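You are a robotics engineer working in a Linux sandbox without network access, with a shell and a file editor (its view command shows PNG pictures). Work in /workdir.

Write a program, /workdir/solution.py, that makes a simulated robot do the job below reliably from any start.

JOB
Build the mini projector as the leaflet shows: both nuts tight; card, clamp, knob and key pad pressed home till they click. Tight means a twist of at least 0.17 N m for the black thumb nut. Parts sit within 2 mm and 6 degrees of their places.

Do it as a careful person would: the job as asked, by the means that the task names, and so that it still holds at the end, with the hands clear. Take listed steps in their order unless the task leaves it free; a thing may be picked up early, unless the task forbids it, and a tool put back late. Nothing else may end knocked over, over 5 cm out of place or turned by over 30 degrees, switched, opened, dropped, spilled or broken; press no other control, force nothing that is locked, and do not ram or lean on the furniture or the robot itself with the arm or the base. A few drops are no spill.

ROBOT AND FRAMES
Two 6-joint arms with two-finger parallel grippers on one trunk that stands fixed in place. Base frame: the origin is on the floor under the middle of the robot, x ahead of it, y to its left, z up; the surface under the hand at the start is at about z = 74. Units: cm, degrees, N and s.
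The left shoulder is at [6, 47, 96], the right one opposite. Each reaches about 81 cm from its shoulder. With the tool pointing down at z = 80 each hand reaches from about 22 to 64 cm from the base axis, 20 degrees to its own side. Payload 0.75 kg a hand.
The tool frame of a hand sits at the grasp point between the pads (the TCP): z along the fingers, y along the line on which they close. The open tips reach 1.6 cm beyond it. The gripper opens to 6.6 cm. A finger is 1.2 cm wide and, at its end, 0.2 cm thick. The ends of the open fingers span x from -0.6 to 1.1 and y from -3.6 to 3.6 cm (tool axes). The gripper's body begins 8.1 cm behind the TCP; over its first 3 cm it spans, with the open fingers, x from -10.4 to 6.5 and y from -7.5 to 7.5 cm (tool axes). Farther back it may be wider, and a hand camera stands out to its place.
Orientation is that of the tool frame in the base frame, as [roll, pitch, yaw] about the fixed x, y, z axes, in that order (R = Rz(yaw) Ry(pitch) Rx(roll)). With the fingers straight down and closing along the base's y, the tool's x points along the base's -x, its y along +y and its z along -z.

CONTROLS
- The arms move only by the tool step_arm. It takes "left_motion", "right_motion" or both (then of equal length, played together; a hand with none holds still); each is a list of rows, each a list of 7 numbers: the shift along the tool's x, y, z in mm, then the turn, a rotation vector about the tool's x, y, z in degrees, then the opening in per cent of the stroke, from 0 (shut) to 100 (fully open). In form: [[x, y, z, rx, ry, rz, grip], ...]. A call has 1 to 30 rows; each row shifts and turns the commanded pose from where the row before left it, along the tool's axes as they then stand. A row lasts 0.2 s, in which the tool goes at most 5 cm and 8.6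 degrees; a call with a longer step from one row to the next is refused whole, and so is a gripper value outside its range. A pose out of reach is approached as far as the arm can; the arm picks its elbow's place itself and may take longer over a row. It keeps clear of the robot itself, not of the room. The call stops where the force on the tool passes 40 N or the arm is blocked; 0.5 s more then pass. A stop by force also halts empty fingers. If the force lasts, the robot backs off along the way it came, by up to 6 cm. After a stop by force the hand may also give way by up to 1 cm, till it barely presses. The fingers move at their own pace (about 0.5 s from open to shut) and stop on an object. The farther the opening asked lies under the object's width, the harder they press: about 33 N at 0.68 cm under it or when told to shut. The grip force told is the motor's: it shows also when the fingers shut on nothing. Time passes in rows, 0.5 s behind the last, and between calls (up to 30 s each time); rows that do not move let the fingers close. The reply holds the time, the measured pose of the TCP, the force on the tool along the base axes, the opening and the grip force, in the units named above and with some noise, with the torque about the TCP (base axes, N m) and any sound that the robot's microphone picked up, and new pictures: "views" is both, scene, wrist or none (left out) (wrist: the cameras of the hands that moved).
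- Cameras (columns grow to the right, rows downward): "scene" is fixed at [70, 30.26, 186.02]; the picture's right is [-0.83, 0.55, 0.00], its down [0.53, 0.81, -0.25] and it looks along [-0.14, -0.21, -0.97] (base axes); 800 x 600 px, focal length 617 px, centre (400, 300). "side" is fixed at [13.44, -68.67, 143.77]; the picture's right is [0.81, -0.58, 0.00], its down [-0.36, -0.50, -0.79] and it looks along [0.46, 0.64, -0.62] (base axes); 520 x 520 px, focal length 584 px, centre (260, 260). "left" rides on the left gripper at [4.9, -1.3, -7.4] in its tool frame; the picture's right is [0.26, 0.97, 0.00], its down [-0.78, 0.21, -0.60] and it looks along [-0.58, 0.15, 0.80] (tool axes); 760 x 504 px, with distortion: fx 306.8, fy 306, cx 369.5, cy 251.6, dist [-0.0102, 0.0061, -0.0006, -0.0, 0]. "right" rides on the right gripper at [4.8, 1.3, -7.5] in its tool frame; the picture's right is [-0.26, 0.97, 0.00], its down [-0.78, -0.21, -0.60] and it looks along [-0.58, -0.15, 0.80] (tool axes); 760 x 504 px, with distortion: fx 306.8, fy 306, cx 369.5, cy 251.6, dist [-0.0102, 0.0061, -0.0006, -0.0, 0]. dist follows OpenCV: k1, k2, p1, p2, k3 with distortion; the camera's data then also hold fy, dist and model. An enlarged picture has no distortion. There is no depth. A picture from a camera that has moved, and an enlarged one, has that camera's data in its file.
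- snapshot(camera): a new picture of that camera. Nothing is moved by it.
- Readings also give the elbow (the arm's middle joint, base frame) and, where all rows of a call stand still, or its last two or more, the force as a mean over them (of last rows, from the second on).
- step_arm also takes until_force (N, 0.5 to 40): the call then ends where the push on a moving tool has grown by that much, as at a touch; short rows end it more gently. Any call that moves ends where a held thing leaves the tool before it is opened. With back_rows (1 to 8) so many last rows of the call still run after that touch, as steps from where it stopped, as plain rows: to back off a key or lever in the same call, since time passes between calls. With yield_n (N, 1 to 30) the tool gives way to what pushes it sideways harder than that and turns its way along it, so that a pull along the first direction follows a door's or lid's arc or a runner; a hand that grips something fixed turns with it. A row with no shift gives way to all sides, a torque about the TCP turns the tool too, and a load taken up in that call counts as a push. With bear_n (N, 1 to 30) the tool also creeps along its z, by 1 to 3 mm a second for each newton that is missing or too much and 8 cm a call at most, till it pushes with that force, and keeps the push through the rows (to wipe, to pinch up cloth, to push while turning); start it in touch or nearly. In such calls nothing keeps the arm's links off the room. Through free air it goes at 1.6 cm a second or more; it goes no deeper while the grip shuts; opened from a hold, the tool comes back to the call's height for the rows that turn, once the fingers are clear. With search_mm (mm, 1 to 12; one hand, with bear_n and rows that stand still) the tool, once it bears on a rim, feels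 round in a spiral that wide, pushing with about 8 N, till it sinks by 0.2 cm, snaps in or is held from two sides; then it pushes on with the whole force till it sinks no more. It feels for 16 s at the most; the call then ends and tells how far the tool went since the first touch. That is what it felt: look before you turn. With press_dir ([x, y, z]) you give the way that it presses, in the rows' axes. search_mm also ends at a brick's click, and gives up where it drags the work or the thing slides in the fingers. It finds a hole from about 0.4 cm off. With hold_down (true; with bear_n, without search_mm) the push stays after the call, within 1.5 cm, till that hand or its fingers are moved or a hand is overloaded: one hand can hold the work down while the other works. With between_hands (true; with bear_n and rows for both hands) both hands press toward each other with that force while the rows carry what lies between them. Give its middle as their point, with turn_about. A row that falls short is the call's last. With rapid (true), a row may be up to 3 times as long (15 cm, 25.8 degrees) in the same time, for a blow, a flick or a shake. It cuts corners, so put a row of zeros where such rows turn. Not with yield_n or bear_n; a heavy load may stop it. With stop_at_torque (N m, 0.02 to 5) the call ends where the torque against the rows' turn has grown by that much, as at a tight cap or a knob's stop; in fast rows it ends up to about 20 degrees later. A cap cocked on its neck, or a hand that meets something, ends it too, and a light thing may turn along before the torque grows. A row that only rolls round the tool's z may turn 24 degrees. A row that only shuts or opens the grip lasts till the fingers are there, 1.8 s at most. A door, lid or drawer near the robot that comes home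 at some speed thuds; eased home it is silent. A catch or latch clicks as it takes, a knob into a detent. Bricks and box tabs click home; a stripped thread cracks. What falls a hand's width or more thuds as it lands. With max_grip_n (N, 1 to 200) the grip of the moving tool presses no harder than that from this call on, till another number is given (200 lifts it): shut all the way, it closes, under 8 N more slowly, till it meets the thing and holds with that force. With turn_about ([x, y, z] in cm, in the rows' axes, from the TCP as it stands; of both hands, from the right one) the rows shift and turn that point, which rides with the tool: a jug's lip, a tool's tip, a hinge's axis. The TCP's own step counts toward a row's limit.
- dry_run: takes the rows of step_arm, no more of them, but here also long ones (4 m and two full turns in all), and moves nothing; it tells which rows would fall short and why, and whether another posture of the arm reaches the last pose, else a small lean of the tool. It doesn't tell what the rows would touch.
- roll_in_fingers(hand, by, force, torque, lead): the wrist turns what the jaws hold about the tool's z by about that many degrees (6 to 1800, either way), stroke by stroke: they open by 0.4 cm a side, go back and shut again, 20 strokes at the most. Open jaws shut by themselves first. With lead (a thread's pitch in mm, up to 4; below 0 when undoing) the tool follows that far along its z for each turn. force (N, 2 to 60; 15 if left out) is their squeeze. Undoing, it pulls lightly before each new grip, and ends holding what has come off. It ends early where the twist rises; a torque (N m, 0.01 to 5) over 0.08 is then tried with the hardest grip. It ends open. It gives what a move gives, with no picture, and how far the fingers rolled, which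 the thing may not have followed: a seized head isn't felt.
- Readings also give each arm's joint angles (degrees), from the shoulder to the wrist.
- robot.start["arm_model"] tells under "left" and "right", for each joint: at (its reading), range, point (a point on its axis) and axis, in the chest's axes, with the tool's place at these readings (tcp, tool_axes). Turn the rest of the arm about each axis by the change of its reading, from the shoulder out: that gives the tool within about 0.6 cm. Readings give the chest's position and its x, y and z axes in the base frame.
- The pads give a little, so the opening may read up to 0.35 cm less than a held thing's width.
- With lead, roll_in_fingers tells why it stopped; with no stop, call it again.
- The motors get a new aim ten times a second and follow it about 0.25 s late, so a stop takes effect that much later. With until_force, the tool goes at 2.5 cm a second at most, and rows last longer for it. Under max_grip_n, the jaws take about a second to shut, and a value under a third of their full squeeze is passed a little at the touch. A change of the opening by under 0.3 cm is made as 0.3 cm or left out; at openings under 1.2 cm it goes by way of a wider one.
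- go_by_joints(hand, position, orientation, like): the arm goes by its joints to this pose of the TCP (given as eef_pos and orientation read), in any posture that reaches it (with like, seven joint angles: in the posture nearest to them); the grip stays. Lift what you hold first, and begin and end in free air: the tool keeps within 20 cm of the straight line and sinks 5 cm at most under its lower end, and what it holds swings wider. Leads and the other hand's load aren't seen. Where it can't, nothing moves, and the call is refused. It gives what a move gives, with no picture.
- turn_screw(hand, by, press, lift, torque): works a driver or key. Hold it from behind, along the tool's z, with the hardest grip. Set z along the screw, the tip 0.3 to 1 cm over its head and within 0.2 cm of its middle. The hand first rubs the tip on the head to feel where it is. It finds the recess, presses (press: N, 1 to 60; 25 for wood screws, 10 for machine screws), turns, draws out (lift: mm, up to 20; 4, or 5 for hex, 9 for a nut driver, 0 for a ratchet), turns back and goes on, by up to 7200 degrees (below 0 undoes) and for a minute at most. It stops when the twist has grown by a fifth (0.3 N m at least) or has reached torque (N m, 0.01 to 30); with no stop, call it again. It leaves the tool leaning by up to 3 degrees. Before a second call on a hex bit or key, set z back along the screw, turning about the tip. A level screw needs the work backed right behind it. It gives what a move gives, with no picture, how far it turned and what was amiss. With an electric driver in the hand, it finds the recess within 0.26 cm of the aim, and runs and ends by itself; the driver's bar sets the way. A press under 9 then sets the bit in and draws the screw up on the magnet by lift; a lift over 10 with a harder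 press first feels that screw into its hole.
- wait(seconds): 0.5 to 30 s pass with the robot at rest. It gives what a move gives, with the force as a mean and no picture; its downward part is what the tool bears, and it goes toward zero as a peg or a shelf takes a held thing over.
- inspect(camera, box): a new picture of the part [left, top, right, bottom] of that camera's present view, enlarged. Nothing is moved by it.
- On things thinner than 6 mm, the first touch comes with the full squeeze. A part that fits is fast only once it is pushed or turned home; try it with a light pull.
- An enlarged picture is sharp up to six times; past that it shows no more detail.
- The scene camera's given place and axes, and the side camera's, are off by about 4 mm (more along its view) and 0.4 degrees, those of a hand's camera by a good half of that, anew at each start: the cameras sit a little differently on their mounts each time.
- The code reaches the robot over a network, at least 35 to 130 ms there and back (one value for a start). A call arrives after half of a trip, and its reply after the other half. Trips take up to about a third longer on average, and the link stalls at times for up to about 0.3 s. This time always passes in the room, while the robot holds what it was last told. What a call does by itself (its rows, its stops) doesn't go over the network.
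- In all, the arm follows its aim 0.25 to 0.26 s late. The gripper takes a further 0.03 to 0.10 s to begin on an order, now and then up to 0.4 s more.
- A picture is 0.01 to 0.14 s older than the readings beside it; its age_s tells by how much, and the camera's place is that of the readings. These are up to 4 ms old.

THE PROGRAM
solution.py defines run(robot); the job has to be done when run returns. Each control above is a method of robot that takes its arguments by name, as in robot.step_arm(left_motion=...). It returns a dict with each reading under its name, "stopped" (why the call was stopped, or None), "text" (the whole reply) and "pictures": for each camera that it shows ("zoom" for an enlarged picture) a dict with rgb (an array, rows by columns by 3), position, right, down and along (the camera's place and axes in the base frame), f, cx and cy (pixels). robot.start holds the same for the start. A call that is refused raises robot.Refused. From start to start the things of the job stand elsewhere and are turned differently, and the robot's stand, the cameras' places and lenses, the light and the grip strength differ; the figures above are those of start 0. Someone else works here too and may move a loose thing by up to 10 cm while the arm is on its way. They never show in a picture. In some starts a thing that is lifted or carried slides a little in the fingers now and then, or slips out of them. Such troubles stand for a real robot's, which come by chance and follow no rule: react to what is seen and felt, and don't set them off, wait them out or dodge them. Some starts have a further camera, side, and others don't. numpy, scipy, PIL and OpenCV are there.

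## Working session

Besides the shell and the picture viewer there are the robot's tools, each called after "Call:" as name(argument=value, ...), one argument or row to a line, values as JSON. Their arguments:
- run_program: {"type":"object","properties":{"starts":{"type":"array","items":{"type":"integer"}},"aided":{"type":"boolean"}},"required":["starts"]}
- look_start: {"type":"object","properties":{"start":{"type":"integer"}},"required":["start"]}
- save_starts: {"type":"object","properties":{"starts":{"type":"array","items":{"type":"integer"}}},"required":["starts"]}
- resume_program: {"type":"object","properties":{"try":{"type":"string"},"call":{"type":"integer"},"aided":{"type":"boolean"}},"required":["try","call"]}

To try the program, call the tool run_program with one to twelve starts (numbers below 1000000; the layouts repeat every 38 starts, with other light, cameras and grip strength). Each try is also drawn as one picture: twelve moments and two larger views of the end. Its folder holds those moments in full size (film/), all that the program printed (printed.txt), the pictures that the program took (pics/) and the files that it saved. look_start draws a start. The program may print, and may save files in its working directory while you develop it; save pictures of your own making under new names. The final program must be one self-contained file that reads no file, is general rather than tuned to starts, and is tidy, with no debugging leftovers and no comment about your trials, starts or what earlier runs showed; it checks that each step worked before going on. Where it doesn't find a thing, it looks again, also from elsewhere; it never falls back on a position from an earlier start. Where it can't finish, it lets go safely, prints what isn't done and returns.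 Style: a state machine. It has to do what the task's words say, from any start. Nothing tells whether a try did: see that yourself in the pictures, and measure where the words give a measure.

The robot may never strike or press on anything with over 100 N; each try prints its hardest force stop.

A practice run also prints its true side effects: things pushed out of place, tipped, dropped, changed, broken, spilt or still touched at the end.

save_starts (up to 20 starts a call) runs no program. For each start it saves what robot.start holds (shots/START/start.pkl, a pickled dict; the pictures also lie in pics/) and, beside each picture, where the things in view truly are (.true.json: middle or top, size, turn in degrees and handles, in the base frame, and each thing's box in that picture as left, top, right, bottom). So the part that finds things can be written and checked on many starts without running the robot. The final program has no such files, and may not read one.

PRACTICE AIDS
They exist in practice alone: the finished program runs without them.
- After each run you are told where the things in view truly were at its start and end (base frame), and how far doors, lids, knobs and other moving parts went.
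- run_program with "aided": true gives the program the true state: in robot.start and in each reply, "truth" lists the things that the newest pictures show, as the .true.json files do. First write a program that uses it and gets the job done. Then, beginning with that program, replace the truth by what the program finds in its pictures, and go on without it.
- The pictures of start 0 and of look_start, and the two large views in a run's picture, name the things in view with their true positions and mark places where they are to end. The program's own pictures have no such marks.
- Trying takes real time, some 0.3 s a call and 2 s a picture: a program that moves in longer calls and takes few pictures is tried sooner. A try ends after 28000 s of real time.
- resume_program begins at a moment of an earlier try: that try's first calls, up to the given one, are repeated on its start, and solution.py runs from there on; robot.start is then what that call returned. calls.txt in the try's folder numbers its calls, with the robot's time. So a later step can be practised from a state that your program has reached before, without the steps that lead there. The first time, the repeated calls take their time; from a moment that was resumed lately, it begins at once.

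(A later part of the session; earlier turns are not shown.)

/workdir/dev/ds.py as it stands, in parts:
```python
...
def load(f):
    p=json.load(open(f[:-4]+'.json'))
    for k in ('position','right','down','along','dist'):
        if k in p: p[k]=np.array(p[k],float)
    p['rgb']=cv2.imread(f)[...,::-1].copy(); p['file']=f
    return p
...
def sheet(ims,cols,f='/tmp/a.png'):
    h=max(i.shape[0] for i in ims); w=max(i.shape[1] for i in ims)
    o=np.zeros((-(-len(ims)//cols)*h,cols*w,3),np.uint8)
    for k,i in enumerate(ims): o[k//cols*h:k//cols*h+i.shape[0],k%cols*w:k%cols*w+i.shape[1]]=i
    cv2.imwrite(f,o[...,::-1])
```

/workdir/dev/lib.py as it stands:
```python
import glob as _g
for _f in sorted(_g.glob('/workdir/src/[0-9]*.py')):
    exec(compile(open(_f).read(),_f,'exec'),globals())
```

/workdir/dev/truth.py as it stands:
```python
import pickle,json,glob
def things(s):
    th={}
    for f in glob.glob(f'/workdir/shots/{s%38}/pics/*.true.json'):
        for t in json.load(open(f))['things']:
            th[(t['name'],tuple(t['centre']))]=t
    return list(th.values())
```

Call:
run_program(
  starts=[1,22,23],
  aided=true,
)

```text
start 1: the program ran to its end; ended at 303 s after 249 calls; force stops 0; side effects: none; picture: runs/007_start1/film.png
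truly, at the start (base frame, cm): projector chassis middle [31.9, 19.1, 77.5], turned -86.0 degrees; finned lamp block middle [59.6, 47.8, 76.2], turned 2.0 degrees; reflector funnel middle [32.0, 58.1, 76.2], turned 31.0 degrees; grooved lens plate middle [40.5, 52.4, 76.8], turned -85.0 degrees; orange heat filter middle [41.2, 44.4, 76.8], turned -85.0 degrees; blue picture panel middle [40.2, 56.4, 76.8], turned -85.0 degrees; grooved lens plate middle [41.5, 40.4, 76.8], turned -85.0 degrees; green framed mirror middle [40.9, 48.4, 76.8], turned -85.0 degrees; cooling fan middle [47.4, 19.0, 76.0], turned -84.0 degrees; green main board middle [52.0, 6.2, 75.0], turned -17.0 degrees; speaker middle [47.7, 29.9, 75.1], turned -27.0 degrees; projector lens middle [21.8, 0.9, 75.8], turned 134.0 degrees; white projector cover middle [49.2, -12.0, 77.4], turned 93.0 degrees; red driver card middle [31.5, 40.7, 75.8], turned -101.0 degrees; yellow lens clamp middle [21.0, 16.7, 74.6], turned 89.0 degrees; black thumb nut middle [20.1, 8.7, 74.6], turned -101.0 degrees
truly, at the end (base frame, cm): projector chassis middle [31.9, 19.1, 77.5], turned -86.0 degrees; finned lamp block middle [59.6, 47.8, 76.2], turned 2.0 degrees; reflector funnel middle [32.0, 58.1, 76.2], turned 31.0 degrees; grooved lens plate middle [40.5, 52.4, 76.8], turned -85.0 degrees; orange heat filter middle [41.2, 44.4, 76.8], turned -85.0 degrees; blue picture panel middle [40.2, 56.4, 76.8], turned -85.0 degrees; grooved lens plate middle [41.5, 40.4, 76.8], turned -85.0 degrees; green framed mirror middle [40.9, 48.4, 76.8], turned -85.0 degrees; cooling fan middle [47.4, 19.0, 76.0], turned -84.0 degrees; green main board middle [52.0, 6.2, 75.0], turned -17.0 degrees; speaker middle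 [47.7, 29.9, 75.1], turned -27.0 degrees; projector lens middle [21.8, 0.9, 75.8], turned 134.0 degrees; white projector cover middle [49.2, -12.0, 77.4], turned 93.0 degrees; red driver card middle [31.5, 40.7, 75.8], turned -101.0 degrees; yellow lens clamp middle [21.0, 16.7, 74.6], turned 89.0 degrees; black thumb nut middle [20.1, 8.7, 74.6], turned -101.0 degrees

start 22: the program ran to its end; ended at 351 s after 327 calls; force stops 0; side effects: none; picture: runs/007_start22/film.png
truly, at the start (base frame, cm): projector chassis middle [36.8, -0.9, 77.5], turned -102.0 degrees; finned lamp block middle [27.3, 34.0, 76.2], turned -180.0 degrees; reflector funnel middle [37.2, 35.8, 76.2], turned -133.0 degrees; grooved lens plate middle [50.7, 34.6, 76.8], turned -88.0 degrees; orange heat filter middle [51.0, 26.6, 76.8], turned -88.0 degrees; blue picture panel middle [50.6, 38.6, 76.8], turned -88.0 degrees; grooved lens plate middle [51.1, 22.6, 76.8], turned -88.0 degrees; green framed mirror middle [50.8, 30.6, 76.8], turned -88.0 degrees; cooling fan middle [57.9, -5.1, 76.0], turned 179.0 degrees; green main board middle [50.8, 5.2, 75.0], turned -73.0 degrees; speaker middle [59.5, 26.0, 75.1], turned -104.0 degrees; projector lens middle [52.1, -9.5, 75.8], turned -14.0 degrees; white projector cover middle [50.7, -31.5, 77.4], turned -69.0 degrees; red driver card middle [23.3, 8.6, 75.8], turned -81.0 degrees; yellow lens clamp middle [33.8, -28.5, 74.6], turned 173.0 degrees; black thumb nut middle [23.8, -22.0, 74.6], turned 37.0 degrees
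truly, at the end (base frame, cm): projector chassis middle [36.8, -0.9, 77.5], turned -102.0 degrees; finned lamp block middle [27.3, 34.0, 76.2], turned -180.0 degrees; reflector funnel middle [37.2, 35.8, 76.2], turned -133.0 degrees; grooved lens plate middle [50.7, 34.6, 76.8], turned -88.0 degrees; orange heat filter middle [51.0, 26.6, 76.8], turned -88.0 degrees; blue picture panel middle [50.6, 38.6, 76.8], turned -88.0 degrees; grooved lens plate middle [51.1, 22.6, 76.8], turned -88.0 degrees; green framed mirror middle [50.8, 30.6, 76.8], turned -88.0 degrees; cooling fan middle [57.9, -5.1, 76.0], turned 179.0 degrees; green main board middle [50.8, 5.2, 75.0], turned -73.0 degrees; speaker middle [59.5, 26.0, 75.1], turned -104.0 degrees; projector lens middle [52.1, -9.5, 75.8], turned -14.0 degrees; white projector cover middle [50.7, -31.5, 77.4], turned -69.0 degrees; red driver card middle [23.3, 8.6, 75.8], turned -81.0 degrees; yellow lens clamp middle [33.8, -28.5, 74.6], turned 173.0 degrees; black thumb nut middle [23.8, -22.0, 74.6], turned 37.0 degrees

start 23: the program ran to its end; ended at 388 s after 328 calls; force stops 0; side effects: none; picture: runs/007_start23/film.png
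truly, at the start (base frame, cm): projector chassis middle [27.5, 6.3, 77.5], turned -63.0 degrees; finned lamp block middle [50.7, 21.9, 76.2], turned -33.0 degrees; reflector funnel middle [31.6, 51.8, 76.2], turned 28.0 degrees; grooved lens plate middle [39.5, 39.1, 76.8], turned -88.0 degrees; orange heat filter middle [39.8, 31.1, 76.8], turned -88.0 degrees; blue picture panel middle [39.4, 43.1, 76.8], turned -88.0 degrees; grooved lens plate middle [39.9, 27.1, 76.8], turned -88.0 degrees; green framed mirror middle [39.7, 35.1, 76.8], turned -88.0 degrees; cooling fan middle [56.0, 33.6, 76.0], turned 141.0 degrees; green main board middle [44.3, 5.0, 75.0], turned -97.0 degrees; speaker middle [47.0, 48.1, 75.1], turned 4.0 degrees; projector lens middle [23.0, -25.8, 75.8], turned -167.0 degrees; white projector cover middle [44.5, -27.7, 77.4], turned 176.0 degrees; red driver card middle [22.9, 31.4, 75.8], turned -113.0 degrees; yellow lens clamp middle [20.3, -12.7, 74.6], turned -29.0 degrees; black thumb nut middle [30.8, -23.0, 74.6], turned -40.0 degrees
truly, at the end (base frame, cm): projector chassis middle [27.5, 6.3, 77.5], turned -63.0 degrees; finned lamp block middle [50.7, 21.9, 76.2], turned -33.0 degrees; reflector funnel middle [31.6, 51.8, 76.2], turned 28.0 degrees; grooved lens plate middle [39.5, 39.1, 76.8], turned -88.0 degrees; orange heat filter middle [39.8, 31.1, 76.8], turned -88.0 degrees; blue picture panel middle [39.4, 43.1, 76.8], turned -88.0 degrees; grooved lens plate middle [39.9, 27.1, 76.8], turned -88.0 degrees; green framed mirror middle [39.7, 35.1, 76.8], turned -88.0 degrees; cooling fan middle [56.0, 33.6, 76.0], turned 141.0 degrees; green main board middle [44.3, 5.0, 75.0], turned -97.0 degrees; speaker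 middle [47.0, 48.1, 75.1], turned 4.0 degrees; projector lens middle [23.0, -25.8, 75.8], turned -167.0 degrees; white projector cover middle [44.5, -27.7, 77.4], turned 176.0 degrees; red driver card middle [22.9, 31.4, 75.8], turned -113.0 degrees; yellow lens clamp middle [20.3, -12.7, 74.6], turned -29.0 degrees; black thumb nut middle [30.8, -23.0, 74.6], turned -40.0 degrees
```

```bash
cd /workdir && mkdir -p data && for d in $(ls -d runs/* | tail -3); do s=${d##*start}; mkdir -p data/cal_start$s; cp -r $d/pics $d/log.pkl data/cal_start$s/; done; du -sh data/*; cp dev/collect1.py solution.py
```

```text
39M	data/cal_start1
59M	data/cal_start22
57M	data/cal_start23
```

Call:
run_program(
  starts=[0,3,12,22,21,9],
  aided=true,
)

```text
start 0: the program ran to its end; ended at 9 s after 38 calls; force stops 0; side effects: none; picture: runs/008_start0/film.png
truly, at the start (base frame, cm): projector chassis middle [43.1, 10.3, 77.5], turned -88.0 degrees; finned lamp block middle [39.1, 45.8, 76.2], turned 37.0 degrees; reflector funnel middle [41.0, 38.9, 76.2], turned 87.0 degrees; grooved lens plate middle [53.0, 46.0, 76.8], turned -90.0 degrees; orange heat filter middle [53.0, 38.0, 76.8], turned -90.0 degrees; blue picture panel middle [53.0, 50.0, 76.8], turned -90.0 degrees; grooved lens plate middle [53.0, 34.0, 76.8], turned -90.0 degrees; green framed mirror middle [53.0, 42.0, 76.8], turned -90.0 degrees; cooling fan middle [68.6, 35.2, 76.0], turned -115.0 degrees; green main board middle [56.5, 22.0, 75.0], turned -63.0 degrees; speaker middle [61.6, 50.3, 75.1], turned 159.0 degrees; projector lens middle [31.6, -11.0, 75.8], turned -60.0 degrees; white projector cover middle [65.0, -24.5, 77.4], turned 35.0 degrees; red driver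 card middle [28.4, 28.3, 75.8], turned -84.0 degrees; yellow lens clamp middle [38.2, -22.7, 74.6], turned 59.0 degrees; black thumb nut middle [27.4, -19.7, 74.6], turned 54.0 degrees
truly, at the end (base frame, cm): projector chassis middle [43.1, 10.3, 77.5], turned -88.0 degrees; finned lamp block middle [39.1, 45.8, 76.2], turned 37.0 degrees; reflector funnel middle [41.0, 38.9, 76.2], turned 87.0 degrees; grooved lens plate middle [53.0, 46.0, 76.8], turned -90.0 degrees; orange heat filter middle [53.0, 38.0, 76.8], turned -90.0 degrees; blue picture panel middle [53.0, 50.0, 76.8], turned -90.0 degrees; grooved lens plate middle [53.0, 34.0, 76.8], turned -90.0 degrees; green framed mirror middle [53.0, 42.0, 76.8], turned -90.0 degrees; cooling fan middle [68.6, 35.2, 76.0], turned -115.0 degrees; green main board middle [56.5, 22.0, 75.0], turned -63.0 degrees; speaker middle [61.6, 50.3, 75.1], turned 159.0 degrees; projector lens middle [31.6, -11.0, 75.8], turned -60.0 degrees; white projector cover middle [65.0, -24.5, 77.4], turned 35.0 degrees; red driver card middle [28.4, 28.3, 75.8], turned -84.0 degrees; yellow lens clamp middle [38.2, -22.7, 74.6], turned 59.0 degrees; black thumb nut middle [27.4, -19.7, 74.6], turned 54.0 degrees

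start 3: the program ran to its end; ended at 8 s after 38 calls; force stops 0; side effects: none; picture: runs/008_start3/film.png
truly, at the start (base frame, cm): projector chassis middle [40.0, 13.0, 77.5], turned -90.0 degrees; finned lamp block middle [30.2, 39.0, 76.2], turned 110.0 degrees; reflector funnel middle [51.9, 22.8, 76.2], turned -88.0 degrees; grooved lens plate middle [47.2, 46.4, 76.8], turned -90.0 degrees; orange heat filter middle [47.1, 38.4, 76.8], turned -90.0 degrees; blue picture panel middle [47.2, 50.4, 76.8], turned -90.0 degrees; grooved lens plate middle [47.1, 34.4, 76.8], turned -90.0 degrees; green framed mirror middle [47.1, 42.4, 76.8], turned -90.0 degrees; cooling fan middle [55.9, 45.1, 76.0], turned -89.0 degrees; green main board middle [31.3, 30.4, 75.0], turned 98.0 degrees; speaker middle [28.3, 18.0, 75.1], turned -9.0 degrees; projector lens middle [52.9, 12.0, 75.8], turned -76.0 degrees; white projector cover middle [47.3, -21.4, 77.4], turned 151.0 degrees; red driver card middle [24.7, 30.6, 75.8], turned -110.0 degrees; yellow lens clamp middle [25.0, 9.2, 74.6], turned -76.0 degrees; black thumb nut middle [50.9, -2.2, 74.6], turned -64.0 degrees
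truly, at the end (base frame, cm): projector chassis middle [40.0, 13.0, 77.5], turned -90.0 degrees; finned lamp block middle [30.2, 39.0, 76.2], turned 110.0 degrees; reflector funnel middle [51.9, 22.8, 76.2], turned -88.0 degrees; grooved lens plate middle [47.2, 46.4, 76.8], turned -90.0 degrees; orange heat filter middle [47.1, 38.4, 76.8], turned -90.0 degrees; blue picture panel middle [47.2, 50.4, 76.8], turned -90.0 degrees; grooved lens plate middle [47.1, 34.4, 76.8], turned -90.0 degrees; green framed mirror middle [47.1, 42.4, 76.8], turned -90.0 degrees; cooling fan middle [55.9, 45.1, 76.0], turned -89.0 degrees; green main board middle [31.3, 30.4, 75.0], turned 98.0 degrees; speaker middle [28.3, 18.0, 75.1], turned -9.0 degrees; projector lens middle [52.9, 12.0, 75.8], turned -76.0 degrees; white projector cover middle [47.3, -21.4, 77.4], turned 151.0 degrees; red driver card middle [24.7, 30.6, 75.8], turned -110.0 degrees; yellow lens clamp middle [25.0, 9.2, 74.6], turned -76.0 degrees; black thumb nut middle [50.9, -2.2, 74.6], turned -64.0 degrees

start 12: the program ran to its end; ended at 10 s after 36 calls; force stops 0; side effects: none; picture: runs/008_start12/film.png
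truly, at the start (base frame, cm): projector chassis middle [51.2, -0.2, 77.5], turned 171.0 degrees; finned lamp block middle [31.7, 32.7, 76.2], turned -96.0 degrees; reflector funnel middle [42.1, 12.2, 76.2], turned 162.0 degrees; grooved lens plate middle [53.4, 27.8, 76.8], turned -77.0 degrees; orange heat filter middle [55.2, 20.0, 76.8], turned -77.0 degrees; blue picture panel middle [52.5, 31.7, 76.8], turned -77.0 degrees; grooved lens plate middle [56.1, 16.1, 76.8], turned -77.0 degrees; green framed mirror middle [54.3, 23.9, 76.8], turned -77.0 degrees; cooling fan middle [37.0, 8.8, 76.0], turned 15.0 degrees; green main board middle [59.0, 38.6, 75.0], turned -175.0 degrees; speaker middle [35.3, 16.2, 75.1], turned 32.0 degrees; projector lens middle [39.7, -25.5, 75.8], turned 81.0 degrees; white projector cover middle [60.8, -31.1, 77.4], turned -41.0 degrees; red driver card middle [29.3, 12.4, 75.8], turned -67.0 degrees; yellow lens clamp middle [35.2, -39.7, 74.6], turned -80.0 degrees; black thumb nut middle [55.7, -12.7, 74.6], turned -150.0 degrees
truly, at the end (base frame, cm): projector chassis middle [51.2, -0.2, 77.5], turned 171.0 degrees; finned lamp block middle [31.7, 32.7, 76.2], turned -96.0 degrees; reflector funnel middle [42.1, 12.2, 76.2], turned 162.0 degrees; grooved lens plate middle [53.4, 27.8, 76.8], turned -77.0 degrees; orange heat filter middle [55.2, 20.0, 76.8], turned -77.0 degrees; blue picture panel middle [52.5, 31.7, 76.8], turned -77.0 degrees; grooved lens plate middle [56.1, 16.1, 76.8], turned -77.0 degrees; green framed mirror middle [54.3, 23.9, 76.8], turned -77.0 degrees; cooling fan middle [37.0, 8.8, 76.0], turned 15.0 degrees; green main board middle [59.0, 38.6, 75.0], turned -175.0 degrees; speaker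 middle [35.3, 16.2, 75.1], turned 32.0 degrees; projector lens middle [39.7, -25.5, 75.8], turned 81.0 degrees; white projector cover middle [60.8, -31.1, 77.4], turned -41.0 degrees; red driver card middle [29.3, 12.4, 75.8], turned -67.0 degrees; yellow lens clamp middle [35.2, -39.7, 74.6], turned -80.0 degrees; black thumb nut middle [55.7, -12.7, 74.6], turned -150.0 degrees

start 22: the program ran to its end; ended at 9 s after 38 calls; force stops 0; side effects: none; picture: runs/008_start22/film.png
truly, at the start (base frame, cm): projector chassis middle [36.8, -0.9, 77.5], turned -102.0 degrees; finned lamp block middle [27.3, 34.0, 76.2], turned -180.0 degrees; reflector funnel middle [37.2, 35.8, 76.2], turned -133.0 degrees; grooved lens plate middle [50.7, 34.6, 76.8], turned -88.0 degrees; orange heat filter middle [51.0, 26.6, 76.8], turned -88.0 degrees; blue picture panel middle [50.6, 38.6, 76.8], turned -88.0 degrees; grooved lens plate middle [51.1, 22.6, 76.8], turned -88.0 degrees; green framed mirror middle [50.8, 30.6, 76.8], turned -88.0 degrees; cooling fan middle [57.9, -5.1, 76.0], turned 179.0 degrees; green main board middle [50.8, 5.2, 75.0], turned -73.0 degrees; speaker middle [59.5, 26.0, 75.1], turned -104.0 degrees; projector lens middle [52.1, -9.5, 75.8], turned -14.0 degrees; white projector cover middle [50.7, -31.5, 77.4], turned -69.0 degrees; red driver card middle [23.3, 8.6, 75.8], turned -81.0 degrees; yellow lens clamp middle [33.8, -28.5, 74.6], turned 173.0 degrees; black thumb nut middle [23.8, -22.0, 74.6], turned 37.0 degrees
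truly, at the end (base frame, cm): projector chassis middle [36.8, -0.9, 77.5], turned -102.0 degrees; finned lamp block middle [27.3, 34.0, 76.2], turned -180.0 degrees; reflector funnel middle [37.2, 35.8, 76.2], turned -133.0 degrees; grooved lens plate middle [50.7, 34.6, 76.8], turned -88.0 degrees; orange heat filter middle [51.0, 26.6, 76.8], turned -88.0 degrees; blue picture panel middle [50.6, 38.6, 76.8], turned -88.0 degrees; grooved lens plate middle [51.1, 22.6, 76.8], turned -88.0 degrees; green framed mirror middle [50.8, 30.6, 76.8], turned -88.0 degrees; cooling fan middle [57.9, -5.1, 76.0], turned 179.0 degrees; green main board middle [50.8, 5.2, 75.0], turned -73.0 degrees; speaker middle [59.5, 26.0, 75.1], turned -104.0 degrees; projector lens middle [52.1, -9.5, 75.8], turned -14.0 degrees; white projector cover middle [50.7, -31.5, 77.4], turned -69.0 degrees; red driver card middle [23.3, 8.6, 75.8], turned -81.0 degrees; yellow lens clamp middle [33.8, -28.5, 74.6], turned 173.0 degrees; black thumb nut middle [23.8, -22.0, 74.6], turned 37.0 degrees

start 21: the program ran to its end; ended at 9 s after 34 calls; force stops 0; side effects: none; picture: runs/008_start21/film.png
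truly, at the start (base frame, cm): projector chassis middle [29.5, 13.7, 77.5], turned -4.0 degrees; finned lamp block middle [37.7, 53.8, 76.2], turned -1.0 degrees; reflector funnel middle [49.2, 41.4, 76.2], turned -142.0 degrees; grooved lens plate middle [36.2, 40.5, 76.8], turned -90.0 degrees; orange heat filter middle [36.2, 32.5, 76.8], turned -90.0 degrees; blue picture panel middle [36.2, 44.5, 76.8], turned -90.0 degrees; grooved lens plate middle [36.3, 28.5, 76.8], turned -90.0 degrees; green framed mirror middle [36.2, 36.5, 76.8], turned -90.0 degrees; cooling fan middle [28.2, 46.4, 76.0], turned 102.0 degrees; green main board middle [47.7, 18.3, 75.0], turned 8.0 degrees; speaker middle [55.8, 46.6, 75.1], turned -88.0 degrees; projector lens middle [30.1, -10.5, 76.5], turned -90.0 degrees; white projector cover middle [47.8, -14.1, 77.4], turned -86.0 degrees; red driver card middle [25.9, 27.1, 75.8], turned -87.0 degrees; yellow lens clamp middle [20.7, -13.4, 74.6], turned 103.0 degrees; black thumb nut middle [50.6, -35.1, 74.6], turned 154.0 degrees
truly, at the end (base frame, cm): projector chassis middle [29.5, 13.7, 77.5], turned -4.0 degrees; finned lamp block middle [37.7, 53.8, 76.2], turned -1.0 degrees; reflector funnel middle [49.2, 41.4, 76.2], turned -142.0 degrees; grooved lens plate middle [36.2, 40.5, 76.8], turned -90.0 degrees; orange heat filter middle [36.2, 32.5, 76.8], turned -90.0 degrees; blue picture panel middle [36.2, 44.5, 76.8], turned -90.0 degrees; grooved lens plate middle [36.3, 28.5, 76.8], turned -90.0 degrees; green framed mirror middle [36.2, 36.5, 76.8], turned -90.0 degrees; cooling fan middle [28.2, 46.4, 76.0], turned 102.0 degrees; green main board middle [47.7, 18.3, 75.0], turned 8.0 degrees; speaker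 middle [55.8, 46.6, 75.1], turned -88.0 degrees; projector lens middle [30.1, -10.5, 76.5], turned -90.0 degrees; white projector cover middle [47.8, -14.1, 77.4], turned -86.0 degrees; red driver card middle [25.9, 27.1, 75.8], turned -87.0 degrees; yellow lens clamp middle [20.7, -13.4, 74.6], turned 103.0 degrees; black thumb nut middle [50.6, -35.1, 74.6], turned 154.0 degrees

start 9: the program ran to its end; ended at 9 s after 38 calls; force stops 0; side effects: none; picture: runs/008_start9/film.png
truly, at the start (base frame, cm): projector chassis middle [47.2, 16.1, 77.5], turned -1.0 degrees; finned lamp block middle [41.3, 27.4, 76.2], turned 118.0 degrees; reflector funnel middle [62.4, 25.0, 76.2], turned -72.0 degrees; grooved lens plate middle [53.0, 46.0, 76.8], turned -90.0 degrees; orange heat filter middle [53.0, 38.0, 76.8], turned -90.0 degrees; blue picture panel middle [53.0, 50.0, 76.8], turned -90.0 degrees; grooved lens plate middle [53.0, 34.0, 76.8], turned -90.0 degrees; green framed mirror middle [53.0, 42.0, 76.8], turned -90.0 degrees; cooling fan middle [57.7, 2.8, 76.0], turned 156.0 degrees; green main board middle [44.3, 35.0, 75.0], turned -47.0 degrees; speaker middle [30.8, 21.9, 75.1], turned 119.0 degrees; projector lens middle [29.0, -2.4, 75.8], turned 26.0 degrees; white projector cover middle [58.2, -17.7, 77.4], turned -81.0 degrees; red driver card middle [33.0, 35.6, 75.8], turned -61.0 degrees; yellow lens clamp middle [28.6, -14.7, 74.6], turned 128.0 degrees; black thumb nut middle [39.6, -27.3, 74.6], turned -75.0 degrees
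truly, at the end (base frame, cm): projector chassis middle [47.2, 16.1, 77.5], turned -1.0 degrees; finned lamp block middle [41.3, 27.4, 76.2], turned 118.0 degrees; reflector funnel middle [62.4, 25.0, 76.2], turned -72.0 degrees; grooved lens plate middle [53.0, 46.0, 76.8], turned -90.0 degrees; orange heat filter middle [53.0, 38.0, 76.8], turned -90.0 degrees; blue picture panel middle [53.0, 50.0, 76.8], turned -90.0 degrees; grooved lens plate middle [53.0, 34.0, 76.8], turned -90.0 degrees; green framed mirror middle [53.0, 42.0, 76.8], turned -90.0 degrees; cooling fan middle [57.7, 2.8, 76.0], turned 156.0 degrees; green main board middle [44.3, 35.0, 75.0], turned -47.0 degrees; speaker middle [30.8, 21.9, 75.1], turned 119.0 degrees; projector lens middle [29.0, -2.4, 75.8], turned 26.0 degrees; white projector cover middle [58.2, -17.7, 77.4], turned -81.0 degrees; red driver card middle [33.0, 35.6, 75.8], turned -61.0 degrees; yellow lens clamp middle [28.6, -14.7, 74.6], turned 128.0 degrees; black thumb nut middle [39.6, -27.3, 74.6], turned -75.0 degrees
```

```bash
cd /workdir && for d in $(ls -d runs/*/zooms.json); do d=$(dirname $d); s=${d##*start}; mkdir -p data/zoom_start$s; cp -r $d/pics $d/zooms.json data/zoom_start$s/; done; du -sh data/*; sed -i "s#/workdir/runs/\*/zooms.json#/workdir/data/*/zooms.json#" dev/ds.py; cd dev; python3 -c "
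from ds import *
fs=sorted(glob.glob('/workdir/data/cal_start1/pics/*zoom.png'))
ims=[(255*(load(f)['rgb']/255.)**0.7).astype(np.uint8) for f in fs[1:9]]
sheet([ims[i] for i in (0,1,2,3,4,5)],2)
"
```

```text
39M	data/cal_start1
59M	data/cal_start22
57M	data/cal_start23
23M	data/zoom_start0
20M	data/zoom_start12
15M	data/zoom_start21
20M	data/zoom_start22
20M	data/zoom_start3
18M	data/zoom_start9
```

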